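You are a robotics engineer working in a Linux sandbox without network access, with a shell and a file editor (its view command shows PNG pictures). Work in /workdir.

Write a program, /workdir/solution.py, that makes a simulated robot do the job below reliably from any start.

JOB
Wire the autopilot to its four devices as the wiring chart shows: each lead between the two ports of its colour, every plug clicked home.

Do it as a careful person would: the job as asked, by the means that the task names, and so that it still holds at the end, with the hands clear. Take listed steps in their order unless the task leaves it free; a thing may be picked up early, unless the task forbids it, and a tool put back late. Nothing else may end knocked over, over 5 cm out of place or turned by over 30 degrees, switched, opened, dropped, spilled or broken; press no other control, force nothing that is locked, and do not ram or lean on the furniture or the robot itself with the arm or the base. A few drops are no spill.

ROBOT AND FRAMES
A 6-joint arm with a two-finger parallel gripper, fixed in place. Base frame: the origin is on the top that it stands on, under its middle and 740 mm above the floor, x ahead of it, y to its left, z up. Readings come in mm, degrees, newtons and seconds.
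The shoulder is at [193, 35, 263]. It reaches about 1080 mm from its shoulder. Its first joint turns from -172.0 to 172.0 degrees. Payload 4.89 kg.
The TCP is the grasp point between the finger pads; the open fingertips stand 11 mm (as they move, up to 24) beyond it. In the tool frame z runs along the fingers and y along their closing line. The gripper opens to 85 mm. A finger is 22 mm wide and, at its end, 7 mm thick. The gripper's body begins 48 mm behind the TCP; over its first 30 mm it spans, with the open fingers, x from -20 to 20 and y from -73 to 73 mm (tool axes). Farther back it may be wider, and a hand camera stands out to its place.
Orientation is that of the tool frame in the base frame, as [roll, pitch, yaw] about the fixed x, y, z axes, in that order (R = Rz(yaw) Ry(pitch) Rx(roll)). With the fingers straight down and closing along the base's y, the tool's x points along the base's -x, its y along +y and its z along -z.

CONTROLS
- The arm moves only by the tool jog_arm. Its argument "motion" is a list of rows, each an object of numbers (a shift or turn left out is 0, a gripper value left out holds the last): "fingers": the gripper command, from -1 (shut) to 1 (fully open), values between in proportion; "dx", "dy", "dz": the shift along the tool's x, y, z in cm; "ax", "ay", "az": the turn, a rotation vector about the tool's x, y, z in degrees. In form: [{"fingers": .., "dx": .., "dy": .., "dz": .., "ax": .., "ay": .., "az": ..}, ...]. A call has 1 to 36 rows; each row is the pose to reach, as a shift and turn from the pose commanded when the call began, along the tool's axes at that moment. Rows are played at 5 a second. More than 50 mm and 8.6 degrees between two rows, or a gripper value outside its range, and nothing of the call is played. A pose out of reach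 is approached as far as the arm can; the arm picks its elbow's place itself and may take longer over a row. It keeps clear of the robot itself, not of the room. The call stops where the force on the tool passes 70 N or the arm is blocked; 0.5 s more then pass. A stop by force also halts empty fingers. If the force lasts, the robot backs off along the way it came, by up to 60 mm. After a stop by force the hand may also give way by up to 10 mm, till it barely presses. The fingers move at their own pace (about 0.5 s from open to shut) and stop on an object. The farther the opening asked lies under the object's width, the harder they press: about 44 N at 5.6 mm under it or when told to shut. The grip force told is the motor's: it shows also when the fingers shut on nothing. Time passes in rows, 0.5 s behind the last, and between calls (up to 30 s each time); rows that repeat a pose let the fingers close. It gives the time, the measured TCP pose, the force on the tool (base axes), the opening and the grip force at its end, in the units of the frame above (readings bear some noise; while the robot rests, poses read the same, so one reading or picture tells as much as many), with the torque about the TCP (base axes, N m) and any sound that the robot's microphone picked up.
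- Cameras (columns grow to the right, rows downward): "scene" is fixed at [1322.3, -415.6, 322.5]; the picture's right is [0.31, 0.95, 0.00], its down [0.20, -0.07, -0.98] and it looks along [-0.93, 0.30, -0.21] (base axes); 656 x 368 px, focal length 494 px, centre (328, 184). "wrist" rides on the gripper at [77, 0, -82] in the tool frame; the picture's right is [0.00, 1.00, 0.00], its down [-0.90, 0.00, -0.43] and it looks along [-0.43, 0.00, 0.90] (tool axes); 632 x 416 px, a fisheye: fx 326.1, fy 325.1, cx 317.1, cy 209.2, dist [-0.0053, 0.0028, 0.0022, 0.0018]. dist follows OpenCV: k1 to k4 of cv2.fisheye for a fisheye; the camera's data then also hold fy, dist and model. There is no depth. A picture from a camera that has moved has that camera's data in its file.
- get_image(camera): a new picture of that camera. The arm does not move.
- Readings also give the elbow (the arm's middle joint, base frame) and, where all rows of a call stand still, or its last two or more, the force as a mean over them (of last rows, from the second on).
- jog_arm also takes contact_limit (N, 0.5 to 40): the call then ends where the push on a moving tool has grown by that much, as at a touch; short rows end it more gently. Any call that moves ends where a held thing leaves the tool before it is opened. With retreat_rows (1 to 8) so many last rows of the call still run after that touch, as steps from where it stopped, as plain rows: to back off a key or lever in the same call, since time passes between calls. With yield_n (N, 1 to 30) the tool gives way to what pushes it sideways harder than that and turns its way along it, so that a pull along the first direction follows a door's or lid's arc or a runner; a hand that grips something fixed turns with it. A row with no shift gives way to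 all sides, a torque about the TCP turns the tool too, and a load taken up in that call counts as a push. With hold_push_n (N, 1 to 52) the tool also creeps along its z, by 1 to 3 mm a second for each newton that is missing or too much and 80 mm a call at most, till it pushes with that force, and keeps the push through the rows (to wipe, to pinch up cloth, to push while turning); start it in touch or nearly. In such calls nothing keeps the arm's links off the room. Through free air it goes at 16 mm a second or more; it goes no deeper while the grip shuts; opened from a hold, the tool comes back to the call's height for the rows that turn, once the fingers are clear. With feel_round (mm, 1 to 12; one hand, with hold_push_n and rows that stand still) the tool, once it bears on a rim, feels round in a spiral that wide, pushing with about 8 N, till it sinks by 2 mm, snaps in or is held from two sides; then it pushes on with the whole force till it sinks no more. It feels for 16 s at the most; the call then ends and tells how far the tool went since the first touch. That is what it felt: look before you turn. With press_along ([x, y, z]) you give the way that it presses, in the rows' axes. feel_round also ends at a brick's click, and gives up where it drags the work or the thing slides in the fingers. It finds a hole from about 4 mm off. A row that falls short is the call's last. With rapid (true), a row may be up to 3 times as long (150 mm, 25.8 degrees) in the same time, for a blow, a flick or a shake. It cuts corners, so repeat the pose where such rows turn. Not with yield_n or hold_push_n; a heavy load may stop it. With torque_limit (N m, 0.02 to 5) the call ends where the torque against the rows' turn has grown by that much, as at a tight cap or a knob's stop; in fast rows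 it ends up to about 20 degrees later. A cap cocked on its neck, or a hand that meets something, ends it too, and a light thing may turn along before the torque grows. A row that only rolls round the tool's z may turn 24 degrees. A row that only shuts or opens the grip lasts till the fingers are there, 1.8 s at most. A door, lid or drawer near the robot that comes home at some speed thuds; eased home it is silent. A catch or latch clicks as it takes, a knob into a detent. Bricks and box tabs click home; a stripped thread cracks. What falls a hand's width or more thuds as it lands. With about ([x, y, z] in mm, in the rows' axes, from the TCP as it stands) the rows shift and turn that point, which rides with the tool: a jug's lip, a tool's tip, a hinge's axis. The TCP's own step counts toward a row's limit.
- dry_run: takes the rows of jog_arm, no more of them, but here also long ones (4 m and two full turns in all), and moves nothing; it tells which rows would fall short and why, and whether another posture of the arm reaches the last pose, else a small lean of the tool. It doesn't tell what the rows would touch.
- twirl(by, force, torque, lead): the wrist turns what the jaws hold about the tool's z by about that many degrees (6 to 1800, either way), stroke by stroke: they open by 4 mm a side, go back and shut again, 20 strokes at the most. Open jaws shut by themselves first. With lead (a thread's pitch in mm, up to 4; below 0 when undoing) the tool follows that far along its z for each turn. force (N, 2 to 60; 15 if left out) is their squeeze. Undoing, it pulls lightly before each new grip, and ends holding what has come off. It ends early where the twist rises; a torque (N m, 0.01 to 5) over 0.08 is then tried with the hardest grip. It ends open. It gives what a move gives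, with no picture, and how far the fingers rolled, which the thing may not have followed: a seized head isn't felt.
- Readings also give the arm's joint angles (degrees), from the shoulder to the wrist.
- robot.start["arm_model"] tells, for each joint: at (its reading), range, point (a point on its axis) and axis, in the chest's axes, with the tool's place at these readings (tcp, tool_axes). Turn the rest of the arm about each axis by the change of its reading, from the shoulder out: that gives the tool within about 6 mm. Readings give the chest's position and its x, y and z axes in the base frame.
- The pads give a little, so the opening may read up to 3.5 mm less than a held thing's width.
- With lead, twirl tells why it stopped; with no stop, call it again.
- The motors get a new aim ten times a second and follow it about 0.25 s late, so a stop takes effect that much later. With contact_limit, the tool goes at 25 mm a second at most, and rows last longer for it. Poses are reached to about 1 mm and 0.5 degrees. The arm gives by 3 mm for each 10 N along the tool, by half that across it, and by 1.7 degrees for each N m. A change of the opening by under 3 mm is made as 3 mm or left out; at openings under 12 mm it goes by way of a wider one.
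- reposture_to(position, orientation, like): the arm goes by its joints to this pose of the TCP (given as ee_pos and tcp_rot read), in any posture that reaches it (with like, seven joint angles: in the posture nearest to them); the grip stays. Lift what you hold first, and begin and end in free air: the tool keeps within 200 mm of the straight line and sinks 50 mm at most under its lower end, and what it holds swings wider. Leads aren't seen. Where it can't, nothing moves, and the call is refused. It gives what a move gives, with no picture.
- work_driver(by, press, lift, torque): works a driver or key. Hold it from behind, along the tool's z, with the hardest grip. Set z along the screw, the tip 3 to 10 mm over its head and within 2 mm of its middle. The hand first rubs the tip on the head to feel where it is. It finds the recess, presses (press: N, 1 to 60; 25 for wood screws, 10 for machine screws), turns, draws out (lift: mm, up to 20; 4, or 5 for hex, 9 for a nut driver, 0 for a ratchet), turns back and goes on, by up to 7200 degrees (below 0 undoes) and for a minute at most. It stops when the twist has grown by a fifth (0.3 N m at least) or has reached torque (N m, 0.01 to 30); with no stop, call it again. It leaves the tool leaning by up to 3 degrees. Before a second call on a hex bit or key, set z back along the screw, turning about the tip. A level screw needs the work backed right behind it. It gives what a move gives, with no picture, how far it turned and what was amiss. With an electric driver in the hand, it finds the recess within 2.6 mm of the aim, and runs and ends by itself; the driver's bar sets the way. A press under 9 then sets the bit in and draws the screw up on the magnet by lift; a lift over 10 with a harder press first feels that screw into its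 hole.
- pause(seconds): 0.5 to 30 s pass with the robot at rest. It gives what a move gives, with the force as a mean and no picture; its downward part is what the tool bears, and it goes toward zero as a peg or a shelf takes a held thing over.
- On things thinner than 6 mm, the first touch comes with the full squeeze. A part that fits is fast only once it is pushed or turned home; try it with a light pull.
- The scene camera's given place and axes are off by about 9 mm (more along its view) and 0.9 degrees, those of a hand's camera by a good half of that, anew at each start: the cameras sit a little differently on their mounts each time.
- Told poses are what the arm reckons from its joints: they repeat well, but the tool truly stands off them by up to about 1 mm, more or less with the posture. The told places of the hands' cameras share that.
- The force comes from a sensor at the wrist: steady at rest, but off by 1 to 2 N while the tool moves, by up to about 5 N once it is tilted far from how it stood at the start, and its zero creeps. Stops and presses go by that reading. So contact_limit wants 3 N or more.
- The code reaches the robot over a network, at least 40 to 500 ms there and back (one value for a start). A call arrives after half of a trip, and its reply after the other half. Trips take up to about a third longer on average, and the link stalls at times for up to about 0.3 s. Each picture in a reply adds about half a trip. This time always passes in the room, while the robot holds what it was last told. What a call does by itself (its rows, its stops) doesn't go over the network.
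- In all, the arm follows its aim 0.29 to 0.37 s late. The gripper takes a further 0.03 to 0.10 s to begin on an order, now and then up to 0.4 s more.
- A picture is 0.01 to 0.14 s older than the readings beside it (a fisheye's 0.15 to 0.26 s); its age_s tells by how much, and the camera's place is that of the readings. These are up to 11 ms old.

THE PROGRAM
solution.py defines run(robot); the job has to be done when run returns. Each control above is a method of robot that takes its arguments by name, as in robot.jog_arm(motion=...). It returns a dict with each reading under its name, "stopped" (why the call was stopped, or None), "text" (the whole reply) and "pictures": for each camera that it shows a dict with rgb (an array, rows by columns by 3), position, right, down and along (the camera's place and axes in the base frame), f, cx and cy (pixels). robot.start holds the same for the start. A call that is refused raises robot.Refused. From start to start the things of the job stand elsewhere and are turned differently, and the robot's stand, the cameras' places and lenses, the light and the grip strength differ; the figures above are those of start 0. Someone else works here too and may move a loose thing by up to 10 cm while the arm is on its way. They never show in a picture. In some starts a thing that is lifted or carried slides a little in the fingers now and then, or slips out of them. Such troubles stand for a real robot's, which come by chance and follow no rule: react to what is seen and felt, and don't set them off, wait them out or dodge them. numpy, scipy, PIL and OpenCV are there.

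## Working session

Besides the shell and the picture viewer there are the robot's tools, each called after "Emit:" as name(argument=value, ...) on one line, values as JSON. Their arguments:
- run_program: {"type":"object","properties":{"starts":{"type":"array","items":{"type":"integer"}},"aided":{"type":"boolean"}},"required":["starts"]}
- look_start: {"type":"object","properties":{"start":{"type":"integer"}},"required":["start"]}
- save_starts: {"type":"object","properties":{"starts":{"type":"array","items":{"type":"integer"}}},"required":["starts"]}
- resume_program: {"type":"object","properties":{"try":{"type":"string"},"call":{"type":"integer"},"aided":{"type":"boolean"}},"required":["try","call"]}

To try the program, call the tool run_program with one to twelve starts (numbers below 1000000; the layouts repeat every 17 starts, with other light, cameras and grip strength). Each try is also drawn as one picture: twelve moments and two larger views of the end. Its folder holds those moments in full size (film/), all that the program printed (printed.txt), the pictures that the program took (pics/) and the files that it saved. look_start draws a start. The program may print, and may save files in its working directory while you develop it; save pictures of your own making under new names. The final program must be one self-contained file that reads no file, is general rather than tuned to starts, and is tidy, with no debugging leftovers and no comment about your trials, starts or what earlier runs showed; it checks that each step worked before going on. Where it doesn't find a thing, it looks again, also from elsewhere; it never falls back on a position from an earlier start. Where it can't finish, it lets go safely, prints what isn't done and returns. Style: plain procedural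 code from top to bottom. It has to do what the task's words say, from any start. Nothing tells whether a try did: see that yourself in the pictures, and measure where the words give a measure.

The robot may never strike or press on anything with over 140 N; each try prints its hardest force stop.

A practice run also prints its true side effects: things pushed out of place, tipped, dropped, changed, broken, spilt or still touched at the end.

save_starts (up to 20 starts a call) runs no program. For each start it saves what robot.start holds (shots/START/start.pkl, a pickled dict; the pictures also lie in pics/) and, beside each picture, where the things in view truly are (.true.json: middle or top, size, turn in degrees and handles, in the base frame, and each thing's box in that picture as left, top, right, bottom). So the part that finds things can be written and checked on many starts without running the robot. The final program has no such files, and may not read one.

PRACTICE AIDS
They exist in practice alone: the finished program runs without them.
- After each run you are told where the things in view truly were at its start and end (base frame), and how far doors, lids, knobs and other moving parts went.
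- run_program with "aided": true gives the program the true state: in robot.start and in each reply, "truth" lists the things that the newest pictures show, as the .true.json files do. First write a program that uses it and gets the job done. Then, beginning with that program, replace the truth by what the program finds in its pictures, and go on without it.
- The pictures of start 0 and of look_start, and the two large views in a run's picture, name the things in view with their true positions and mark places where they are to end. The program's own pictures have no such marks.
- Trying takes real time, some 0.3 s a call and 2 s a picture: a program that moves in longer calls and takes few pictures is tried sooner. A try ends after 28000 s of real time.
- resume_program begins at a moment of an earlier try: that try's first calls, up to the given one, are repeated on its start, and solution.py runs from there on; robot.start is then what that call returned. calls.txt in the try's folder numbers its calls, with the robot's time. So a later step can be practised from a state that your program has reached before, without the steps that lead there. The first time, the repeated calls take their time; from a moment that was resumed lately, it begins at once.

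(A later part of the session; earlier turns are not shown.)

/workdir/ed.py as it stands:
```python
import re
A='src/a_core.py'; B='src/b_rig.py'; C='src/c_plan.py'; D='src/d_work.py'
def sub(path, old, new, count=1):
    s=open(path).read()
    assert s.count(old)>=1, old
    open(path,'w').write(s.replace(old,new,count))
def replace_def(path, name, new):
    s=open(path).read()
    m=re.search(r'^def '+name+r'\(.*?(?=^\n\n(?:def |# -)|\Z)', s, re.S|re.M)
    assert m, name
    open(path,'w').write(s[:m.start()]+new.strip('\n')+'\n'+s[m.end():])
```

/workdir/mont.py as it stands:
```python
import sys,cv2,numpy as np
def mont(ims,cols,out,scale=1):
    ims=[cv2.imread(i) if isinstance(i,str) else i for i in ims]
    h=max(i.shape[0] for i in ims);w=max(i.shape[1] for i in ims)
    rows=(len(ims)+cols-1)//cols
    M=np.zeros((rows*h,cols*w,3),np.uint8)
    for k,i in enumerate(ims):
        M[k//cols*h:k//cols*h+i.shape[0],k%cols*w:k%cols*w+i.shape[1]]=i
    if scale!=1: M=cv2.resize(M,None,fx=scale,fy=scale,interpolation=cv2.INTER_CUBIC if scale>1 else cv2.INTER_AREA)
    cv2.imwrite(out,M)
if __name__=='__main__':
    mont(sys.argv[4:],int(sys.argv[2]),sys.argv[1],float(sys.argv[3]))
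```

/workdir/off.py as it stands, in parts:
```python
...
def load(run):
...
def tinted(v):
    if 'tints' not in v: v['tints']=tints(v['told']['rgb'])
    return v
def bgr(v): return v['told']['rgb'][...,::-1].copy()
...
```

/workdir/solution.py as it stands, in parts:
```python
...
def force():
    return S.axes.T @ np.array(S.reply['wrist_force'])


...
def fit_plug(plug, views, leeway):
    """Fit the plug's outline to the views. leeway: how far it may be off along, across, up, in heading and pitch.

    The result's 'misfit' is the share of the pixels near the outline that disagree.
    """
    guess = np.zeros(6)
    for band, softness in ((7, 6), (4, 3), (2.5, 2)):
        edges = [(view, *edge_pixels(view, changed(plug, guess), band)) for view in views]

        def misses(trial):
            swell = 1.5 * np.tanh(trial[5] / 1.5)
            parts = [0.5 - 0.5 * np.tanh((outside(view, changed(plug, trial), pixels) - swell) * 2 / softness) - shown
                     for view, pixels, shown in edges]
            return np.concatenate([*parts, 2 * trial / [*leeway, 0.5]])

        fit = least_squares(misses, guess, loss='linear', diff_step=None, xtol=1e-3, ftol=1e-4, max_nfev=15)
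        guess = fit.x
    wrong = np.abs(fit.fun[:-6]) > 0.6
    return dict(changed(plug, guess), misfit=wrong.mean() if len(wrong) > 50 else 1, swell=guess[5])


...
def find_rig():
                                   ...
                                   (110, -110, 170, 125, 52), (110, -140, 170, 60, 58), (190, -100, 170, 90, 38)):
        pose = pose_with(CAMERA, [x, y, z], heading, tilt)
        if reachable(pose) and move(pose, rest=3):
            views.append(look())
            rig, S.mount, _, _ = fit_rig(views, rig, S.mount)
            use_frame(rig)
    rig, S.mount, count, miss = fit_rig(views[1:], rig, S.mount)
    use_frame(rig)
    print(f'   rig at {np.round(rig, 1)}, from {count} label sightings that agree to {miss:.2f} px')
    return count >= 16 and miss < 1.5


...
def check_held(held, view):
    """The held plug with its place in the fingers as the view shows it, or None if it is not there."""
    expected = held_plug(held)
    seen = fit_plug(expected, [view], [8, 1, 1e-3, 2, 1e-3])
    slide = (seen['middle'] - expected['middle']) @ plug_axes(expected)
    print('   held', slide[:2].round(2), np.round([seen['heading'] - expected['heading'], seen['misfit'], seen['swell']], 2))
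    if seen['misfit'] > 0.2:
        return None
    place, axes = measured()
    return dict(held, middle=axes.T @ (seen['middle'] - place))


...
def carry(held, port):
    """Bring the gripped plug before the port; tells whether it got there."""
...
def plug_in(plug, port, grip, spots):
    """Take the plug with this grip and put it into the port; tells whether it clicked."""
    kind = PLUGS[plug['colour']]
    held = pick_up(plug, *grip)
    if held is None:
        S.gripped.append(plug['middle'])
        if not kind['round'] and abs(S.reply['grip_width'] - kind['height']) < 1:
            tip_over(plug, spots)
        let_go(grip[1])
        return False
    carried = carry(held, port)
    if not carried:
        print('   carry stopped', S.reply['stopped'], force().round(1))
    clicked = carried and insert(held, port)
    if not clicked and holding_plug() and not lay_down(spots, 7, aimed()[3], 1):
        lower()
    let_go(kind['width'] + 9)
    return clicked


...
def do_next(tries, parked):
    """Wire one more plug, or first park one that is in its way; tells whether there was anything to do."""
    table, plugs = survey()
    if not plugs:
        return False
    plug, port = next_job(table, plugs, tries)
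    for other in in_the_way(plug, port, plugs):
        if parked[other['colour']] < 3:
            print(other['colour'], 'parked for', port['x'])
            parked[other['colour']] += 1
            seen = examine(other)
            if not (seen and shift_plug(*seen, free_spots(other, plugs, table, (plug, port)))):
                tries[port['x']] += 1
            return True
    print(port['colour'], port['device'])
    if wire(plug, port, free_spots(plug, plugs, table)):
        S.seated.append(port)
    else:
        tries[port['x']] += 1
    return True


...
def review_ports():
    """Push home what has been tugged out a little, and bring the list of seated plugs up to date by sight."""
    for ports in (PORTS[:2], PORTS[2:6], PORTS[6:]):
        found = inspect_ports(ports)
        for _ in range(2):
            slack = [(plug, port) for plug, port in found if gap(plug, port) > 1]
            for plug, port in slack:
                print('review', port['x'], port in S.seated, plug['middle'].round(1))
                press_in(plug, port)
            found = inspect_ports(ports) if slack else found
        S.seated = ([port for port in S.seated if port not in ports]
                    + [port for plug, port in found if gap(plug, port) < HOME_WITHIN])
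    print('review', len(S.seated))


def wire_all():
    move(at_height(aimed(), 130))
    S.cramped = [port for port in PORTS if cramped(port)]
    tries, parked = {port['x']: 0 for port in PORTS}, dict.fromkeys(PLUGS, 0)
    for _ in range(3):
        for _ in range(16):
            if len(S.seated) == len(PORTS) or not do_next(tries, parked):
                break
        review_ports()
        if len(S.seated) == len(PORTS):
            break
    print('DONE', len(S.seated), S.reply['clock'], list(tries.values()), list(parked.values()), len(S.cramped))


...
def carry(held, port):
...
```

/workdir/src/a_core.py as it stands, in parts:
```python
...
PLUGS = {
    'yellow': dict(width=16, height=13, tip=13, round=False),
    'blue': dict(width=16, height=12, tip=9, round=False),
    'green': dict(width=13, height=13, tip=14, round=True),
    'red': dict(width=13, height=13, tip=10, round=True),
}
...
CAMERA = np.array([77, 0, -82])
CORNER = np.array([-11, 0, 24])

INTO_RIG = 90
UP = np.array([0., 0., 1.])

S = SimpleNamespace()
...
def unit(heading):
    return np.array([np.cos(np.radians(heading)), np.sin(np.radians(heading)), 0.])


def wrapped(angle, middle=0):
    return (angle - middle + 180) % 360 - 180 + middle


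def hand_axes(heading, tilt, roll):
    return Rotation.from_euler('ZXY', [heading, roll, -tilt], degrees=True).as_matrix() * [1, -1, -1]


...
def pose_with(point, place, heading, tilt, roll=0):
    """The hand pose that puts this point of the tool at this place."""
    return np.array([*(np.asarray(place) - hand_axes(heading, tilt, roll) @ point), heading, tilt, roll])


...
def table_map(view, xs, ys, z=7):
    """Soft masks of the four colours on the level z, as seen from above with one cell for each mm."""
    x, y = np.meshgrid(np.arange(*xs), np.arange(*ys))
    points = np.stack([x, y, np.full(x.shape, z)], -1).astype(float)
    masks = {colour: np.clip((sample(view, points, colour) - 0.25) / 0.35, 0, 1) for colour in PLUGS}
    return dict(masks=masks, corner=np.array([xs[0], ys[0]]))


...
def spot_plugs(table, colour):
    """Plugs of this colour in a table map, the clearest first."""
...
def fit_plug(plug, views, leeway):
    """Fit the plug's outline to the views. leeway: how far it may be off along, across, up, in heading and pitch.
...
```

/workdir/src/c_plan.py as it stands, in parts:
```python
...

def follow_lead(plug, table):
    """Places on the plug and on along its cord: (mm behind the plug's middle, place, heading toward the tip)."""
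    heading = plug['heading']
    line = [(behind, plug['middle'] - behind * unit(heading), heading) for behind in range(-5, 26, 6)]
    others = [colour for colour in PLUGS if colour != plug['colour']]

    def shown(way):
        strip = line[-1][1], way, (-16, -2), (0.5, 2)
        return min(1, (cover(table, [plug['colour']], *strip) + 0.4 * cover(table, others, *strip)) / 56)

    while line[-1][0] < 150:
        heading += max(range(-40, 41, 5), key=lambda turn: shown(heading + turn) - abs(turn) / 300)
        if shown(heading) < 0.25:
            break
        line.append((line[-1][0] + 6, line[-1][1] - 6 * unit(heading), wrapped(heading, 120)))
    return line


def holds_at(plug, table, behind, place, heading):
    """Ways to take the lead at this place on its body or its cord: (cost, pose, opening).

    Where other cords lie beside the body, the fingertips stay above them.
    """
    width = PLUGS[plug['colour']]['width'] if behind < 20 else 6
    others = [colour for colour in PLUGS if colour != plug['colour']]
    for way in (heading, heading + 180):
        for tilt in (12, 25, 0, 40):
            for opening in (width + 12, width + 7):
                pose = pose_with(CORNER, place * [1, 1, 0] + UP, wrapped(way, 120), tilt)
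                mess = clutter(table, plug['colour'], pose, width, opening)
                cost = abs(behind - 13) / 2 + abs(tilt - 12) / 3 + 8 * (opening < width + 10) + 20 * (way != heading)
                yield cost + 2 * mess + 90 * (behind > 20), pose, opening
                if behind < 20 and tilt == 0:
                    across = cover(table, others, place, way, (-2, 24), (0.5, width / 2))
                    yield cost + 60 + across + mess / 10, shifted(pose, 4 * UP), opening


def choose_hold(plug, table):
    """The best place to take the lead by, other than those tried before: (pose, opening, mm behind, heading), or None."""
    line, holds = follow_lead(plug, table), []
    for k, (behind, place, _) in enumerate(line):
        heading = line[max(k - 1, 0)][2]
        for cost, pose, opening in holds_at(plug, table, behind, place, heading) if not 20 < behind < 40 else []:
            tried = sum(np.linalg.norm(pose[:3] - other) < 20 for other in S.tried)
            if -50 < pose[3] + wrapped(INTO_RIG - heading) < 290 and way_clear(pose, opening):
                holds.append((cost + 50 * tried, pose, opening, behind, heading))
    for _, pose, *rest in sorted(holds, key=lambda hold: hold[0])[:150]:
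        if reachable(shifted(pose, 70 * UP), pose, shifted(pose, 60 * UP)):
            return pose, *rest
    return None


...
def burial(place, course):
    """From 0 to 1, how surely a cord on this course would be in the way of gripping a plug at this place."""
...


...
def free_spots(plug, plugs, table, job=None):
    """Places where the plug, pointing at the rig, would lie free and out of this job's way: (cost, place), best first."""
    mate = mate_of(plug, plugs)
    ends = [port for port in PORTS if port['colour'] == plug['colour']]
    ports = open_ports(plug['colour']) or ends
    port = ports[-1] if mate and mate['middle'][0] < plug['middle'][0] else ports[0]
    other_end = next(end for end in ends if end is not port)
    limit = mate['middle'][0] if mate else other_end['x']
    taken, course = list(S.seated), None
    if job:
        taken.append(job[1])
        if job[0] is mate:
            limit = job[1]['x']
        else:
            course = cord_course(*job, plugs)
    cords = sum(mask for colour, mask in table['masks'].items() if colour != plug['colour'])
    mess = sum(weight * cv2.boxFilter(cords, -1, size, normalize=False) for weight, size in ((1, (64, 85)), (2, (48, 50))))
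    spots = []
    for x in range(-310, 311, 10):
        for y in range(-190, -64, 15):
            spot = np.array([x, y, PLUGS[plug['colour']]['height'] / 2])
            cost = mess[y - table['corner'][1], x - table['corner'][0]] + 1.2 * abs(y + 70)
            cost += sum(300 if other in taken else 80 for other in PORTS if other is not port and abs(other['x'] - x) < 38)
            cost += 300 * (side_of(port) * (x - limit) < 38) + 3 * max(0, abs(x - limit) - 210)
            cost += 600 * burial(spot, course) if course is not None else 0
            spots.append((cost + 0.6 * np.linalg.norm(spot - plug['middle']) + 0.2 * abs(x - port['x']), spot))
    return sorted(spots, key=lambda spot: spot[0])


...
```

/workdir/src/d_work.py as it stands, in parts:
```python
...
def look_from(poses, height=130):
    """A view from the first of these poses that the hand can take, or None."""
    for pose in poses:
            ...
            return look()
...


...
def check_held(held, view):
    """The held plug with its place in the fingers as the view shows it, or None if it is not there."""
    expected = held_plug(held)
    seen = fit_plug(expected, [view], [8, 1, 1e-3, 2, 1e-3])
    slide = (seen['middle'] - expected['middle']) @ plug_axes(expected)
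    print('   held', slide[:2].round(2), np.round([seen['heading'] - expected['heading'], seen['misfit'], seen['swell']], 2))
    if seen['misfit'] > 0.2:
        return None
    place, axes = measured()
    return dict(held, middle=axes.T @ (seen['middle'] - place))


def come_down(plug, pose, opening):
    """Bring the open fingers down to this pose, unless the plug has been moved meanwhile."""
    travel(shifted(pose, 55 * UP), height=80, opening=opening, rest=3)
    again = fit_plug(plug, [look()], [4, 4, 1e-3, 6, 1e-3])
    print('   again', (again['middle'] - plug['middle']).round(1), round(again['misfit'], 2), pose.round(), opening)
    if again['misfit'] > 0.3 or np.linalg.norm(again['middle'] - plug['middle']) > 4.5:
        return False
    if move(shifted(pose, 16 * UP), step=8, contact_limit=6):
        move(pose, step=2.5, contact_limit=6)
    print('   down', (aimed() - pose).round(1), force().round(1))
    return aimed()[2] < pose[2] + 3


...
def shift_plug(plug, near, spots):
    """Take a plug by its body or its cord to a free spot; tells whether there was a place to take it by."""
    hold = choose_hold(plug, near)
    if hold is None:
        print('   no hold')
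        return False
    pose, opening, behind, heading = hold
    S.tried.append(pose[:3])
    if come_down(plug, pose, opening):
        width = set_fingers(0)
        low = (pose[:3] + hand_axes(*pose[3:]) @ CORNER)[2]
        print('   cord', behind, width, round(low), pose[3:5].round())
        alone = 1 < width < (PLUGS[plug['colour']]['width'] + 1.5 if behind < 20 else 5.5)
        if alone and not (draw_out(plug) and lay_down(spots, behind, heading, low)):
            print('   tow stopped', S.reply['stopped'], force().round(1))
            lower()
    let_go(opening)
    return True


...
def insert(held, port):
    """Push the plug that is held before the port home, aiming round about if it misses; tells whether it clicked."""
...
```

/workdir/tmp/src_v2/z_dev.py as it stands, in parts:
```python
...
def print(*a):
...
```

```bash
cd /workdir; cat sh.sh; cat v3.py; cat src/z_dev.py src/z_stress.py src/z_resume.py mkres.py; sh sh.sh 032_start1010 | head -120
```

```text
# compact log: run [first last]
cut -c1-100 runs/$1/out.txt | grep -v '^   rig\|^   again\|^   down\|^   port\|^   held' | sed 's/  */ /g; s/stopped in row \([0-9]*\).*/row \1/' | awk '/^[^ ]/{printf "\n%d %s:", n++, $0; next}{printf "%s;", $0}' | sed -n "$((${2:-0}+2)),$((${3:-99}+2))p"; echo
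from off import *
# overviews of a run: run first last
L,V=load(sys.argv[1]); ov=[v for v in V if 'overview' in v['meta']['stack']]
names=[l for l in open(f'runs/{sys.argv[1]}/out.txt').read().split('\n') if l.split(' ')[0] in PLUGS]+['end']*9
ims=[]
for k,v in list(enumerate(ov))[int(sys.argv[2]):int(sys.argv[3])]:
    im=cv2.resize(bgr(v)[20:290,50:580],None,fx=1.15,fy=1.15); cv2.putText(im,f"{k} call{v['i']} {names[k]}",(5,300),0,.6,(255,0,255),2); ims.append(im)
mont(ims,3,'tmp/a.png')


# ---- development wrapper
import pickle as _pk
class _Proxy:
    def __init__(s, robot):
        s._r = robot; s.start = robot.start; s.Refused = robot.Refused; s.log = [('start', {}, robot.start, None)]
    def __getattr__(s, name):
        f = getattr(s._r, name)
        def g(**k):
            r = f(**k)
            q = dict(r)
            if q.get('pictures'):
                q['pictures'] = {n: {a: b for a, b in c.items() if a != 'rgb'} | {'png': cv2.imencode('.png', c['rgb'])[1]} for n, c in q['pictures'].items()}
            import sys
            st = []; fr = sys._getframe(1)
            while fr and fr.f_code.co_name != 'run': st.append(fr.f_code.co_name); fr = fr.f_back
            s.log.append((name, k, q, dict(origin=getattr(S, 'origin', None), axes=getattr(S, 'axes', None), mount=getattr(S, 'mount', None), stack=st[::-1])))
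            return r
        return g
_run = run
def run(robot):
    p = _Proxy(robot)
    try:
        _run(p)
    finally:
        _pk.dump(p.log[1:], open('log.pkl', 'wb'))
_print = print
_lines = []
def print(*a):
    _lines.append(' '.join(map(str, a)))
    open('out.txt', 'w').write('\n'.join(_lines) + '\n')
    if not _lines[-1].startswith(' ') and not _lines[-1].split()[0] in PLUGS: _print(*a)

# ---- development: drop plugs on purpose
_carry = carry
_rng = None
_drops = [0]
def carry(held, port):
    global _rng
    if _rng is None:
        _rng = np.random.default_rng(int(abs(S.robot.start['ee_pos'][0] * 1000 + S.robot.start['ee_pos'][1] * 10)))
    if _drops[0] < 5 and _rng.random() < (0.25 if len(S.seated) < 3 else 0.65):
        _drops[0] += 1
        draw_out(held_plug(held))
        over = shifted(hand_for(held, gate(port)), [0, -14, 24])
        up = at_height(aimed(), over[2])
        for _ in range(20):
            goal = up + _rng.uniform(0.4, 1) * (over - up)
            if _drops[0] % 2 == 0:
                goal = shifted(over, [_rng.uniform(-45, 45), _rng.uniform(-25, 12), _rng.uniform(0, 30)]); goal[5] = _rng.uniform(-50, 50)
            if hand_clear(goal, 40) and reachable(up, goal):
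                break
        else:
            goal = up
        move(up, goal, step=8, contact_limit=9)
        set_fingers(32); set_fingers(0)
        print('   DROP', goal.round())
        return False
    return _carry(held, port)


def find_rig():
    S.mount = np.array([-0.05272415616623226, 0.28114375001798975, -5.810915930838406, -0.8121766730872196, -0.4453163897317046, 0.2819358913967678])
    use_frame([489.6453100625311, -73.91990574814403, 0.04262676486061237])
    move(at_height(aimed(), 130))
    S.cramped = [port for port in PORTS if cramped(port)]
    review_ports()
    return True
import sys,pickle,numpy as np
L=pickle.load(open(f'runs/{sys.argv[1]}/log.pkl','rb')); m=L[-1][3]
open('src/z_resume.py','w').write(f'''

def find_rig():
    S.mount = np.array({m['mount'].tolist()})
    use_frame([{m['origin'][0]}, {m['origin'][1]}, {np.degrees(np.arctan2(m['axes'][1,0],m['axes'][0,0]))}])
    move(at_height(aimed(), 130))
    S.cramped = [port for port in PORTS if cramped(port)]
    review_ports()
    return True
''')
0 red autopilot: seen [ 38. -27. 7.4] [75.06, 1.39, 0.0] 2; width 12.8 33.2; push 20 True -3.6 [-1.3 1.6 -0.6];
1 yellow autopilot: seen [-70.3 -94.1 7. ] [70.9, 1.33, 0.0] 2; width 16.0 33.1; push 20 True 0.0 [ 0.3 -1.8 -1.4];
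2 green autopilot: seen [252.3 -42.4 7.3] [69.59, 1.28, 0.0] 2; width 12.8 32.9; push 20 True -3.0 [ 0. 0.2 -0.8];
3 blue autopilot: seen [-200.7 -123.1 6.6] [58.82, 1.21, 0.0] 2; width 16.0 32.7; DROP [-59. -71. 84. 83. 35. 0.]; carry stopped None [0.7 0.7 0. ];
4 green radio: seen [268.7 -73.6 7.1] [24.43, 1.22, 0.0] 2; width 12.8 32.9; push 20 True -1.2 [-0.4 -1.4 -1.6];
5 red power: seen [ 98.3 -43.2 7. ] [84.6, 0.89, 0.0] 2; width 12.8 32.3; DROP [292. -51. 89. 90. 35. -16.]; carry stopped None [0. 1.7 0.1];
6 red power: seen [281.5 -33.9 7.2] [40.35, 1.19, 0.0] 2; width 12.8 33.3; push 20 True -2.6 [ 0.7 -1.1 -0.7];
7 yellow parked for -155: seen [-124.2 -72.6 7.2] [88.29, -0.42, 0.0] 2; cord 13 16.0 1 [88. 12.]; lay [-110. -70. 6.5] 13 1 0;
8 blue camera: seen [-239.2 -85.5 6.7] [127.93, 1.43, 0.0] 2; width 16.0 32.6; push 20 True 0.2 [-0.6 -1.4 -1.7];
9 yellow lidar: seen [-116.5 -56. 7.9] [91.34, 1.44, 0.0] 2; width 16.0 32.9; push 20 True 0.2 [ 1. -2.1 -1.8];
10 blue autopilot: not seen;
11 blue autopilot: seen [-73.8 -55.6 4.4] [71.09, -6.62, 0.39] 2; no grip;
12 blue autopilot: not seen;
13 blue autopilot: not seen;
14 blue autopilot: not seen;
15 blue autopilot: seen [-73.8 -55.3 4.5] [71.05, -6.53, 0.39] 2; no grip;
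16 review 7:
17 blue autopilot: not seen;
18 blue autopilot: seen [-73.8 -55. 4.5] [70.98, -6.31, 0.38] 2; no grip;
19 blue autopilot: not seen;
20 blue autopilot: not seen;
21 blue autopilot: seen [-73.9 -55.3 4.6] [71.22, -6.77, 0.39] 2; no grip;
22 blue autopilot: seen [-74. -55.3 4.8] [70.96, -6.62, 0.38] 2; no grip;
23 blue autopilot: not seen;
24 blue autopilot: not seen;
25 blue autopilot: seen [-73.8 -55.3 4.4] [71.01, -6.65, 0.38] 2; no grip;
26 blue autopilot: seen [-73.8 -55.6 4.6] [70.81, -6.61, 0.39] 2; no grip;
27 blue autopilot: not seen;
28 blue autopilot: seen [-73.9 -55.6 4.4] [70.65, -6.5, 0.39] 2;
29 blue autopilot: seen [-73.6 -55.4 4.3] [71.02, -6.38, 0.38] 2; no grip;
30 blue autopilot: not seen;
31 blue autopilot: not seen;
32 blue autopilot: not seen;
33 review 7:
34 blue autopilot: seen [-73.8 -55.5 4.4] [70.9, -6.43, 0.38] 2;
35 blue autopilot: seen [-73.8 -55.4 4.7] [70.99, -6.34, 0.38] 2; no grip;
36 blue autopilot: not seen;
37 blue autopilot: not seen;
38 blue autopilot: not seen;
39 blue autopilot: not seen;
40 blue autopilot: not seen;
41 blue autopilot: not seen;
42 blue autopilot: seen [-73.8 -55.6 4.4] [70.76, -6.65, 0.38] 2; no grip;
43 blue autopilot: seen [-73.7 -55.3 4.7] [70.86, -6.33, 0.38] 2; no grip;
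44 blue autopilot: seen [-73.7 -55.4 4.4] [70.98, -6.56, 0.38] 2; no grip;
45 blue autopilot: seen [-73.7 -55.3 4.2] [71.02, -6.57, 0.39] 2; no grip;
46 blue autopilot: not seen;
47 blue autopilot: seen [-73.7 -55.3 4.4] [71.18, -6.33, 0.38] 2; no grip;
48 blue autopilot: seen [-73.9 -55.6 4.4] [70.84, -6.47, 0.38] 2; no grip;
49 blue autopilot: not seen;
50 review 7:
51 DONE 7 1144.9 [0, 0, 0, 39, 0, 0, 0, 1] [1, 0, 0, 0] 0:
52 Not done: the blue lead is not clicked into the autopilot.:
```

```bash
cd /workdir; ls runs/032_start1010 runs/032_start1010/film; ls runs/032_start1010/pics | tail -5; ls runs/032_start1010/*.png
```

```text
runs/032_start1010:
calls.txt
film
film.png
log.pkl
out.txt
pics
printed.txt
solution.py

runs/032_start1010/film:
00_0s.png
01_34s.png
02_84s.png
03_129s.png
04_186s.png
05_267s.png
06_417s.png
07_576s.png
08_712s.png
09_834s.png
10_1032s.png
11_1147s.png
824_wrist.png
827_wrist.json
827_wrist.png
831_wrist.json
831_wrist.png
runs/032_start1010/film.png
```

```bash
cd /workdir; cat off.py; cat > tmp/look1010.py <<'E'
import sys; sys.path.insert(0,'/workdir')
from off import *
L,V=load('032_start1010')
ex=[v for v in V if 'examine' in v['meta']['stack']]
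ov=[v for v in V if 'overview' in v['meta']['stack']]
ims=[bgr(ov[10]),bgr(ex[20]),bgr(ex[21]),bgr(V[-2])]
print(ov[10]['i'],ex[20]['i'],ex[21]['i'])
mont(ims,2,'tmp/a.png')
E
python tmp/look1010.py; sh sh.sh 032_start1012 | cut -c1-260
```

```text
import pickle, glob, numpy as np, cv2, os, sys
from mont import mont
np.set_printoptions(precision=2,suppress=True,linewidth=200)
for f in ('a_core','b_rig','c_plan','d_work'):
    if os.path.exists(f'/workdir/src/{f}.py'): exec(open(f'/workdir/src/{f}.py').read())
def load(run):
    L=pickle.load(open(f'/workdir/runs/{run}/log.pkl','rb')); V=[]; last=None
    for i,(name,k,r,m) in enumerate(L):
        if name=='get_image':
            c=r['pictures'][k['camera']]; c['rgb']=cv2.imdecode(c['png'],1)
            if k['camera']=='wrist':
                v=placed(dict(told=c),m['mount'],m['origin'],m['axes']); v.update(truth=r.get('truth'),meta=m,i=i,reply=last); V.append(v)
        elif 'ee_pos' in r: last=r
    return L,V
def tinted(v):
    if 'tints' not in v: v['tints']=tints(v['told']['rgb'])
    return v
def bgr(v): return v['told']['rgb'][...,::-1].copy()
def true_plugs(v):
    m=v['meta']; out=[]
    for t in v['truth'] or []:
        if 'plug' in t['name']:
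            c=t['name'].split()[0]; yaw=np.degrees(np.arctan2(m['axes'][1,0],m['axes'][0,0])); h=t['yaw']+90-yaw
            out.append(dict(colour=c,heading=h,middle=m['axes'].T@(np.array(t['centre'])-m['origin'])+unit(h)*(10-PLUGS[c]['tip'])/2,tilt=t.get('tilt')))
    return out
285 288 291
0 red autopilot: seen [ 50. -37.1 7.2] [62.81, 2.08, 0.0] 2; width 12.8 22.1; DROP [ 52. -52. 85. 77. 35. -0.]; carry stopped None [0. 1.4 0.1];
1 green autopilot: seen [ 198.6 -139.5 7.3] [58.78, 0.93, 0.0] 2; width 12.8 22.8; push 20 True -5.6 [ -1.2 -17. -3.2];
2 green radio: seen [ 240.8 -162.9 6.9] [10.03, 1.36, 0.0] 2; width 12.8 22.7; push 20 True -4.6 [ -0.7 -18. -3.5];
3 red power: seen [104. -62.9 7.3] [65.14, 0.57, 0.0] 2; width 13.2 23.0; push 20 True -4.1 [ 1.5 -17.5 -3.1];
4 red autopilot: seen [ 88.3 -22.6 6.9] [118.29, 0.98, 0.0] 2; width 12.8 22.6; push 20 True -1.5 [1.9 2. 1.6];
5 yellow parked for -60: seen [-50.1 -80.5 7.7] [93.31, 1.07, 0.0] 2; cord 13 16.1 1 [93. 12.]; lay [-100. -70. 6.5] 13 1 0;
6 yellow autopilot: seen [-15.4 -70.8 7.8] [87.7, 1.6, 0.0] 2; width 16.1 22.6; DROP [-69. -82. 112. 90. 35. -34.]; carry stopped None [0.5 1.8 1.2];
7 blue autopilot: seen [-198.9 -163. 7.5] [125.92, 1.32, 0.01] 2; width 16.1 22.5; DROP [-32. -64. 85. 93. 35. 0.]; carry stopped None [-1.2 0.5 1.2];
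8 blue camera: seen [-241. -189.8 6.8] [169.45, 0.63, 0.0] 2; width 16.1 23.0; push 20 True 0.1 [-0.6 -0.7 -0.7];
9 yellow lidar: seen [-102.2 -69.1 7.4] [92.49, 1.24, 0.0] 2; width 16.1 22.6; push 20 True 0.5 [-0.4 -1.6 -1.9];
10 blue autopilot: seen [-62.8 -73.6 7.9] [40.57, 1.22, 0.02] 2; no grip;
11 blue autopilot: seen [-62.8 -74. 7.9] [41.85, 2.0, 0.03] 2; no grip;
12 blue autopilot: seen [-62.6 -73.9 7.6] [41.95, 1.93, 0.02] 2; no grip;
13 blue autopilot: seen [-62.9 -74.3 8.4] [41.63, 2.6, 0.03] 2; no grip;
14 blue autopilot: seen [-62.6 -73.9 8.1] [41.93, 2.0, 0.02] 2; no grip; cord 19 5.5 5 [222. 0.]; lay [-20. -70. 6.] 19 1 0;
15 yellow autopilot: seen [-74.1 -52.3 7.4] [47.39, 1.1, 0.0] 2; width 16.1 22.8; DROP [-95. -53. 87. 90. 35. -6.]; carry stopped None [0.2 0.8 0.9];
16 review 6:
17 yellow autopilot: seen [-103.3 -37.9 7.3] [52.51, 1.06, 0.0] 2; width 16.1 23.0; push 20 True 0.6 [-0.5 -2.1 -1.1];
18 blue autopilot: seen [-16.1 -64.5 7.4] [52.88, -1.03, 0.01] 2; width 16.1 23.2; DROP [-21. -57. 85. 86. 35. 0.]; carry stopped None [-0.3 0.6 0.8];
19 blue autopilot: seen [-22.5 -35. 7.7] [66.25, -0.8, 0.0] 2; no grip; cord 85 2.9 1 [96. 12.]; lay [-20. -70. 6.] 85 1 0;
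20 blue autopilot: seen [ 5.5 -108.8 11.2] [44.17, -17.55, 0.0] 2; no grip; cord 19 7.7 1 [224. 12.]; lay [-20. -70. 6.] 19 1 0;
21 blue autopilot: seen [-20.4 -65.2 11.5] [69.57, -20.57, 0.0] 2; no grip; cord -5 16.1 1 [70. 12.]; lay [-20. -70. 6.] -5 1 0;
22 blue autopilot: seen [-25. -65.9 11.2] [70.56, -17.69, 0.01] 2; no grip; cord 1 16.1 1 [71. 40.]; lay [-20. -70. 6.] 1 1 0;
23 blue autopilot: seen [-23.9 -67.9 11. ] [74.48, -18.03, 0.0] 2; no grip; cord 1 16.1 1 [74. 40.]; lay [-20. -70. 6.] 1 1 0;
24 blue autopilot: seen [-23.5 -67.7 11.6] [74.04, -18.44, 0.01] 2; no grip; cord -5 16.1 5 [74. 0.]; lay [-20. -70. 6.] -5 1 0;
25 blue autopilot: seen [-23.9 -66.6 11.7] [72.02, -17.98, 0.0] 2; no grip; cord 1 16.1 1 [72. 40.]; lay [-20. -70. 6.] 1 1 0;
26 blue autopilot: seen [-23.5 -67.1 11.5] [73.8, -18.39, 0.0] 2; no grip; cord -5 16.1 5 [74. 0.]; lay [-20. -70. 6.] -5 1 0;
27 blue autopilot: seen [-23.7 -66.3 11.2] [71.66, -17.6, 0.0] 2; no grip; cord 1 16.1 1 [72. 40.]; lay [-20. -70. 6.] 1 1 0;
28 blue autopilot: seen [-23.8 -67.7 11.3] [74.4, -18.21, 0.0] 2; no grip; cord -5 16.1 5 [74. 0.]; lay [-20. -70. 6.] -5 1 0;
29 blue autopilot: seen [-24.6 -67.4 10.7] [72.08, -18.14, 0.0] 2; no grip; cord 1 16.1 1 [72. 40.]; lay [-20. -70. 6.] 1 1 0;
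30 blue autopilot: seen [-23.8 -67.9 11.5] [74.09, -18.46, 0.0] 2; no grip; cord -5 16.1 5 [74. 0.]; lay [-20. -70. 6.] -5 1 0;
31 blue autopilot: seen [-24.2 -67. 11.6] [73.33, -17.84, 0.01] 2; no grip; cord 61 0.0 1 [93. 40.];
32 blue autopilot: seen [-21.5 -66.1 9.3] [69.36, -9.55, 0.0] 2; width 16.1 23.0; push 20 True 0.2 [ 1.5 -2.4 -1.2];
33 review 8:
34 DONE 8 1235.6 [0, 0, 2, 20, 0, 1, 0, 0] [1, 0, 0, 0] 0:
```

View /workdir/tmp/a.png

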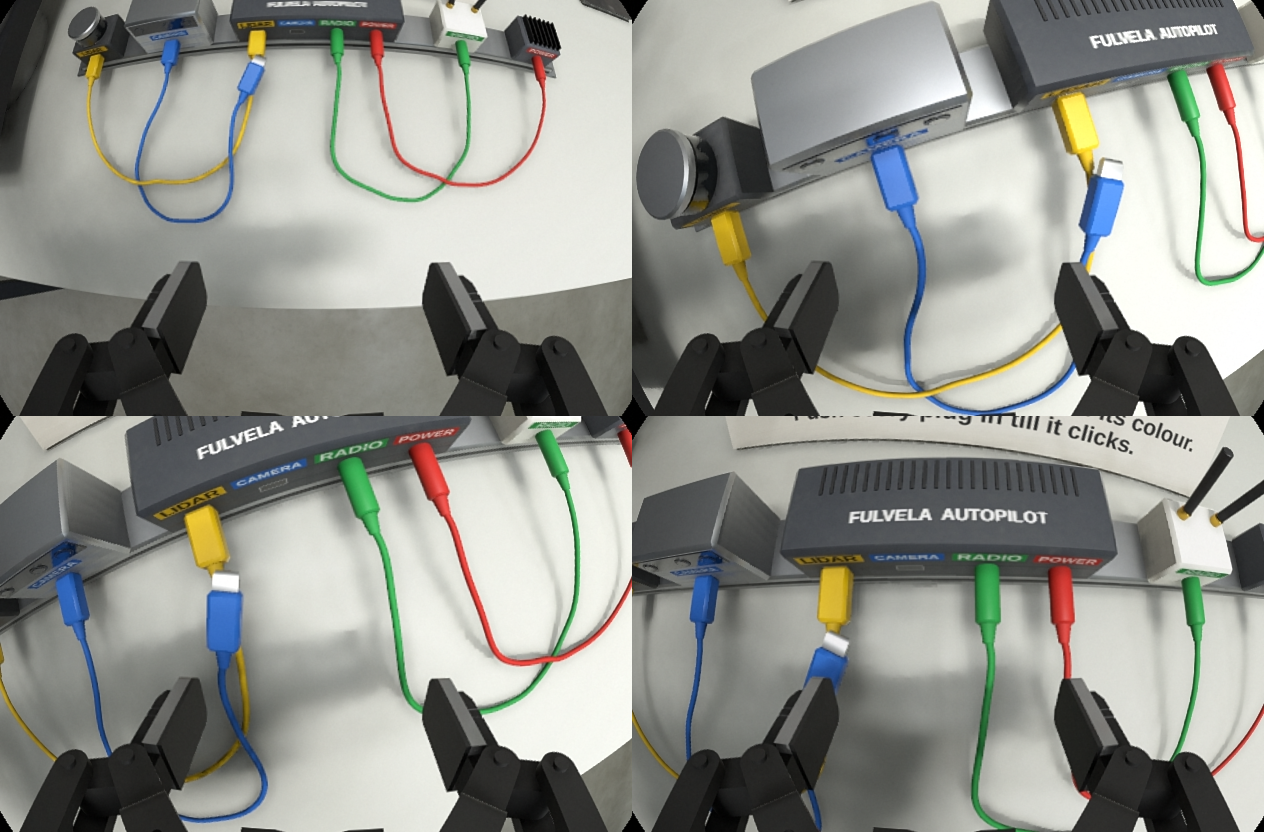

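```bash
cd /workdir; rm -rf tmp/src_v3; cp -r src tmp/src_v3; cat > tmp/e40.py <<'E'
import sys; sys.path.insert(0,'/workdir')
from ed import *
replace_def(D,'examine','''def locate(plug, views, z):
    """The plug's pose in these views, if it rests about this high, and the map of that level round it; or None."""
    x, y = plug['middle'][:2].astype(int)
    maps = [table_map(view, (x - 190, x + 190), (y - 190, y + 190), z) for view in views]
    near = [other for table in maps for other in spot_plugs(table, plug['colour'])
            if np.linalg.norm(other['middle'] - plug['middle']) < 16 + 0.8 * z]
    if not near:
        return None
    flat = max(near, key=lambda other: other['score'])
    plug = fit_plug(dict(flat, middle=flat['middle'] + (z - 5) * UP), views, [6, 6, 6, 15, 10])
    print('   seen', z, plug['middle'].round(1), np.round([plug['heading'], plug['pitch'], plug['misfit']], 2).tolist(), len(views))
    if abs(plug['pitch']) < 3 and plug['middle'][2] < flat['middle'][2] + 2.5:
        plug = fit_plug(flat, views, [6, 6, FIXED, 15, FIXED])
    masks = {colour: np.max([table['masks'][colour] for table in maps], axis=0) for colour in PLUGS}
    return plug, dict(maps[0], masks=masks)


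def examine(plug):
    """Look at a plug from close by and from two sides; gives its pose and the map round it, or None."""
    views = []
    for aside in (60, -60, 0, 100, -100):
        place = (plug['middle'] + aside * unit(plug['heading'] + 90) - 10 * unit(plug['heading']))[:2]
        leans = (np.clip(plug['heading'], 60, 120), 22), (INTO_RIG, 35), (120, 40)
        view = look_from((pose_with(CAMERA, [*place, 195], *lean) for lean in leans), height=80)
        views += [view] if view else []
        if len(views) == 2:
            break
    best = None
    for z in (5, 20, 35, 50) if len(views) == 2 else (5,):
        seen = locate(plug, views, z)
        if seen and (best is None or seen[0]['misfit'] < best[0]['misfit'] - 0.05):
            best = seen
        if best and best[0]['misfit'] < 0.1:
            break
    return best
''')
sub(A,"INTO_RIG = 90\n","INTO_RIG = 90\nFIXED = 1e-3\n")
sub(D,"[8, 1, 1e-3, 2, 1e-3]","[8, 1, FIXED, 2, FIXED]")
sub(D,"[4, 4, 1e-3, 6, 1e-3]","[4, 4, FIXED, 6, FIXED]")
sub(C,'''def follow_lead(plug, table):''','''def perch(plug):
    """How high the plug has come to rest on raised cords or other plugs; 0 if it is down at the table."""
    return plug['middle'][2] - 5 if plug['middle'][2] > 18 else 0


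def follow_lead(plug, table):''')
sub(C,"    while line[-1][0] < 150:","    while line[-1][0] < 150 and not perch(plug):")
sub(C,"pose_with(CORNER, place * [1, 1, 0] + UP, wrapped(way, 120), tilt)","pose_with(CORNER, [*place[:2], perch(plug) + 1], wrapped(way, 120), tilt)")
sub(D,"low = (pose[:3] + hand_axes(*pose[3:]) @ CORNER)[2]","low = (pose[:3] + hand_axes(*pose[3:]) @ CORNER)[2] - perch(plug)")
sub(C,"""            cost += 600 * burial(spot, course) if course is not None else 0
""","""            cost += 600 * burial(spot, course) if course is not None else 0
            cost += sum(150 for colour, other in S.laid if colour == plug['colour'] and np.linalg.norm(spot - other) < 25)
""")
E
python tmp/e40.py; grep -n "lay_down\|S.tried" src/*.py
```

```text
src/c_plan.py:156:            tried = sum(np.linalg.norm(pose[:3] - other) < 20 for other in S.tried)
src/d_work.py:142:def lay_down(spots, behind, heading, low):
src/d_work.py:171:    S.tried.append(pose[:3])
src/d_work.py:177:        if alone and not (draw_out(plug) and lay_down(spots, behind, heading, low)):
src/d_work.py:276:    if not clicked and holding_plug() and not lay_down(spots, 7, aimed()[3], 1):
src/d_work.py:386:    S.seated, S.tried, S.gripped = [], [], []
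```

```bash
cd /workdir; cat > tmp/e41.py <<'E'
import sys; sys.path.insert(0,'/workdir')
from ed import *
sub(C,"""            cost += sum(150 for colour, other in S.laid if colour == plug['colour'] and np.linalg.norm(spot - other) < 25)
""","""            cost += 100 * max(0, tried_at(spot, 30) - 1)
""")
sub(C,"""            tried = sum(np.linalg.norm(pose[:3] - other) < 20 for other in S.tried)
""","")
sub(C,"holds.append((cost + 50 * tried, pose,","holds.append((cost + 50 * tried_at(pose, 20), pose,")
sub(C,'''def choose_hold(plug, table):''','''def tried_at(place, within):
    """How often a lead has been taken hold of near this place to get it free."""
    return sum(np.linalg.norm(place[:2] - other[:2]) < within for other in S.tried)


def choose_hold(plug, table):''')
E
python tmp/e41.py; python mkres.py 032_start1010; sh build.sh z_resume.py z_dev.py; sed -n 280,290p runs/032_start1010/calls.txt | cut -c1-120
cat > tmp/t50.py <<'E'
import sys,time; sys.path.insert(0,'/workdir')
from off import *
L,V=load('032_start1010')
ex=[tinted(v) for v in V if v['i'] in (288,291)]
for z in (5,20,35,50):
    t=time.time(); r=locate(dict(colour='blue',middle=np.array([-70,-41,6.])),ex,z); print(z, r and r[0]['misfit'], time.time()-t)
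E
python tmp/t50.py
```

```text
280 477.8 s jog_arm
281 483.1 s jog_arm
282 484.9 s jog_arm
283 486.8 s jog_arm
284 486.9 s dry_run
285 490.6 s jog_arm
286 490.7 s get_image
287 491.7 s dry_run
288 495.0 s jog_arm
289 495.1 s get_image
290 495.3 s dry_run
   seen 5 [-74.  -55.5   4.7] [71.03, -6.52, 0.39] 2
5 0.38695492854525465 2.217576503753662
   seen 20 [-62.1 -59.   46.2] [65.16, 15.72, 0.02] 2
20 0.016752229127262902 2.033109664916992
   seen 35 [-62.1 -59.   46.2] [65.15, 15.75, 0.02] 2
35 0.01673866090712743 1.6467602252960205
   seen 50 [-62.1 -59.   46.2] [65.1, 15.75, 0.02] 2
50 0.01696741179639106 1.5643267631530762
```

```bash
cd /workdir; cat > tmp/e42.py <<'E'
import sys; sys.path.insert(0,'/workdir')
from ed import *
replace_def(D,'locate','''def map_round(plug, view, z):
    x, y = plug['middle'][:2].astype(int)
    return table_map(view, (x - 190, x + 190), (y - 190, y + 190), z + 5)


def locate(plug, views, z):
    """The plug's pose in these views, from the guess that it rests this high; None if it is not seen there."""
    near = [other for view in views for other in spot_plugs(map_round(plug, view, z), plug['colour'])
            if np.linalg.norm(other['middle'] - plug['middle']) < 20 + 0.8 * z]
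    if not near:
        return None
    flat = max(near, key=lambda other: other['score'])
    plug = fit_plug(dict(flat, middle=flat['middle'] + z * UP), views, [6, 6, 6, 15, 10])
    print('   seen', z, plug['middle'].round(1), np.round([plug['heading'], plug['pitch'], plug['misfit']], 2).tolist(), len(views))
    if abs(plug['pitch']) < 3 and plug['middle'][2] < flat['middle'][2] + 2.5:
        return fit_plug(flat, views, [6, 6, FIXED, 15, FIXED])
    return plug
''')
sub(D,'''    best = None
    for z in (5, 20, 35, 50) if len(views) == 2 else (5,):
        seen = locate(plug, views, z)
        if seen and (best is None or seen[0]['misfit'] < best[0]['misfit'] - 0.05):
            best = seen
        if best and best[0]['misfit'] < 0.1:
            break
    return best
''','''    best = locate(plug, views, 0)
    for z in (20, 40) if len(views) == 2 else ():
        if best is None or best['misfit'] > 0.15:
            higher = locate(plug, views, z)
            best = higher if higher and higher['misfit'] <= 0.15 else best
    if best is None:
        return None
    maps = [map_round(best, view, perch(best)) for view in views]
    masks = {colour: np.max([table['masks'][colour] for table in maps], axis=0) for colour in PLUGS}
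    return best, dict(maps[0], masks=masks)
''')
E
python tmp/e42.py; sh build.sh z_resume.py z_dev.py; sed -n '/^def map_round/,/^def inspect_ports/p' src/d_work.py
```

```text
def map_round(plug, view, z):
    x, y = plug['middle'][:2].astype(int)
    return table_map(view, (x - 190, x + 190), (y - 190, y + 190), z + 5)


def locate(plug, views, z):
    """The plug's pose in these views, from the guess that it rests this high; None if it is not seen there."""
    near = [other for view in views for other in spot_plugs(map_round(plug, view, z), plug['colour'])
            if np.linalg.norm(other['middle'] - plug['middle']) < 20 + 0.8 * z]
    if not near:
        return None
    flat = max(near, key=lambda other: other['score'])
    plug = fit_plug(dict(flat, middle=flat['middle'] + z * UP), views, [6, 6, 6, 15, 10])
    print('   seen', z, plug['middle'].round(1), np.round([plug['heading'], plug['pitch'], plug['misfit']], 2).tolist(), len(views))
    if abs(plug['pitch']) < 3 and plug['middle'][2] < flat['middle'][2] + 2.5:
        return fit_plug(flat, views, [6, 6, FIXED, 15, FIXED])
    return plug


def examine(plug):
    """Look at a plug from close by and from two sides; gives its pose and the map round it, or None."""
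    views = []
    for aside in (60, -60, 0, 100, -100):
        place = (plug['middle'] + aside * unit(plug['heading'] + 90) - 10 * unit(plug['heading']))[:2]
        leans = (np.clip(plug['heading'], 60, 120), 22), (INTO_RIG, 35), (120, 40)
        view = look_from((pose_with(CAMERA, [*place, 195], *lean) for lean in leans), height=80)
        views += [view] if view else []
        if len(views) == 2:
            break
    best = locate(plug, views, 0)
    for z in (20, 40) if len(views) == 2 else ():
        if best is None or best['misfit'] > 0.15:
            higher = locate(plug, views, z)
            best = higher if higher and higher['misfit'] <= 0.15 else best
    if best is None:
        return None
    maps = [map_round(best, view, perch(best)) for view in views]
    masks = {colour: np.max([table['masks'][colour] for table in maps], axis=0) for colour in PLUGS}
    return best, dict(maps[0], masks=masks)


def inspect_ports(ports):
```

Emit:
resume_program(try="032_start1010", call=285)

```text
start 1010: the program ran to its end; ended at 566 s after 62 calls; force stops 0; side effects: none; picture: runs/033_start1010/film.png
truly, at the start (base frame, mm): yellow lead middle [407.0, -257.0, 3.0]; yellow plug middle [414.0, -147.0, 7.0], turned -19.0 degrees; yellow plug middle [470.0, -167.0, 7.0], turned -19.0 degrees; blue lead middle [260.0, -271.0, 3.0]; blue plug middle [288.0, -167.0, 6.0], turned -31.0 degrees; blue plug middle [339.0, -198.0, 6.0], turned -31.0 degrees; green lead middle [784.0, -225.0, 3.0]; green plug middle [793.0, -115.0, 7.0], turned -20.0 degrees; green plug middle [849.0, -136.0, 7.0], turned -20.0 degrees; red lead middle [580.0, -210.0, 3.0]; red plug middle [578.0, -102.0, 7.0], turned -15.0 degrees; red plug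 middle [636.0, -117.0, 7.0], turned -15.0 degrees; wiring chart middle [559.0, 136.0, 133.0], turned -7.0 degrees
truly, at the end (base frame, mm): yellow lead middle [380.0, -185.0, 22.0]; yellow plug middle [280.0, -88.0, 40.0], turned 0.0 degrees; yellow plug middle [480.0, -88.0, 40.0], turned 0.0 degrees; blue lead middle [450.0, -190.0, 20.0]; blue plug middle [385.0, -90.0, 40.0], turned 0.0 degrees; blue plug middle [520.0, -90.0, 41.0], turned 0.0 degrees; green lead middle [626.0, -190.0, 20.0]; green plug middle [560.0, -87.0, 40.0], turned 0.0 degrees; green plug middle [695.0, -87.0, 40.0], turned 0.0 degrees; red lead middle [699.0, -185.0, 21.0]; red plug middle [600.0, -90.0, 40.0], turned 0.0 degrees; red plug middle [800.0, -90.0, 40.0], turned 0.0 degrees; wiring chart middle [559.0, 136.0, 133.0], turned -7.0 degrees
review 7
review 8
DONE 8 563.9 [0, 0, 0, 0, 0, 0, 0, 0] [0, 0, 0, 0] 0
```

```bash
cd /workdir; cat > tmp/look2.py <<'E'
import sys; sys.path.insert(0,'/workdir')
from off import *
L,V=load('027_start63')
ex=[v for v in V if 'find_rig' in v['meta']['stack'] and 'find_leads' not in v['meta']['stack']]
mont([cv2.resize(bgr(ex[k])[0:300,100:540],None,fx=1.6,fy=1.6,interpolation=cv2.INTER_CUBIC) for k in (1,5)],2,'tmp/a.png')
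E
python tmp/look2.py
```

```text
(no output)
```

View /workdir/tmp/a.png

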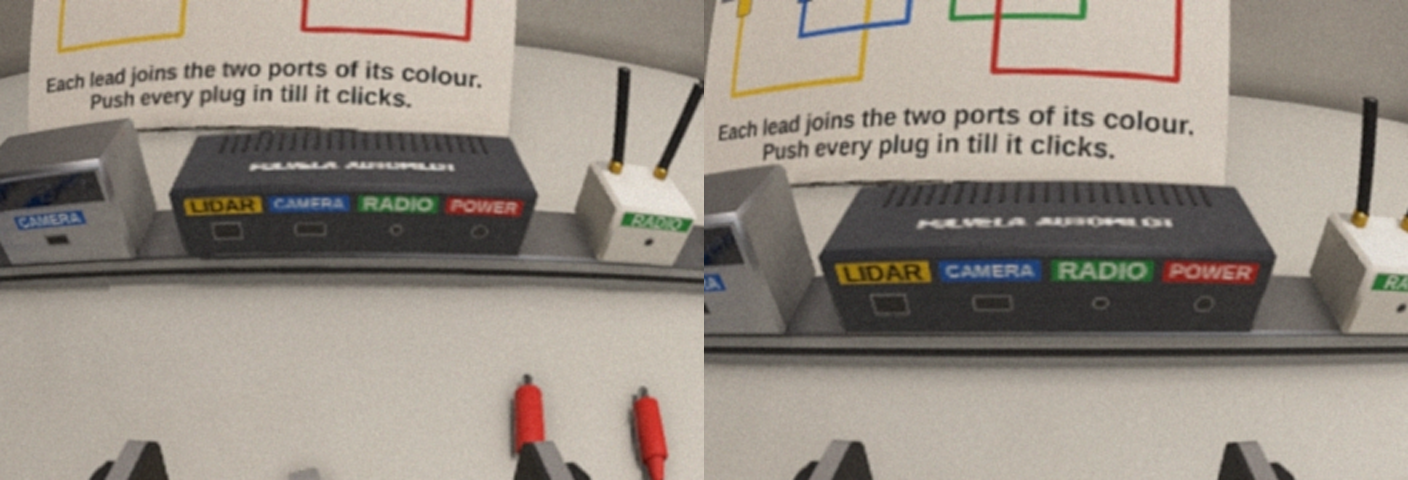

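```bash
cd /workdir; cat > tmp/e43.py <<'E'
import sys; sys.path.insert(0,'/workdir')
from ed import *
sub(A,"loss='linear', diff_step=None, ","")
sub(A,", swell=guess[5])",")")
sub(D,", seen['swell']]","]")
E
python tmp/e43.py
cat > final.py <<'E'
import re
t=''.join(open(f'/workdir/src/{f}.py').read() for f in ('a_core','b_rig','c_plan','d_work'))
t=t.replace("    if not carried:\n        print('   carry stopped', S.reply['stopped'], force().round(1))\n","")
t=t.replace("    carried = carry(held, port)\n    clicked = carried and insert(held, port)\n","    clicked = carry(held, port) and insert(held, port)\n")
out=[]
for l in t.split('\n'):
    s=l.strip()
    if s.startswith(("print('   ","print(f'   ","print('review'","print(other['colour']","print(port['colour']","print('DONE'","slide = (seen")): continue
    out.append(l)
open('/workdir/solution.py','w').write('\n'.join(out))
E
python final.py; grep -n "print" solution.py; awk 'length>120{print FILENAME":"FNR": "length}' solution.py; python -m pyflakes solution.py 2>&1 | head; wc -l solution.py; awk 'length>120' solution.py
```

```text
1165:            print('The rig was not found.')
1167:        print('The robot refused a move:', refusal)
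1175:            print(f"Not done: the {port['colour']} lead is not clicked into the {port['device']}.")
solution.py:384: 121
solution.py:567: 123
solution.py:672: 122
solution.py:737: 122
solution.py:752: 123
solution.py:758: 123
solution.py:767: 123
python3.13: No module named pyflakes
1175 solution.py
            if any(same_plug(plug, other) for other in sightings) and not any(same_plug(plug, other) for other in plugs):
    return dict(colour=held['colour'], middle=place + axes @ held['middle'], heading=pose[3], pitch=pose[4] - held['tilt'])
    """The best place to take the lead by, other than those tried before: (pose, opening, mm behind, heading), or None."""
    """Places where the plug, pointing at the rig, would lie free and out of this job's way: (cost, place), best first."""
    mess = sum(weight * cv2.boxFilter(cords, -1, size, normalize=False) for weight, size in ((1, (64, 85)), (2, (48, 50))))
            cost += sum(300 if other in taken else 80 for other in PORTS if other is not port and abs(other['x'] - x) < 38)
    """The plugs to park before this one goes into this port: those that its cord would cover, and a mate it would pass."""
```

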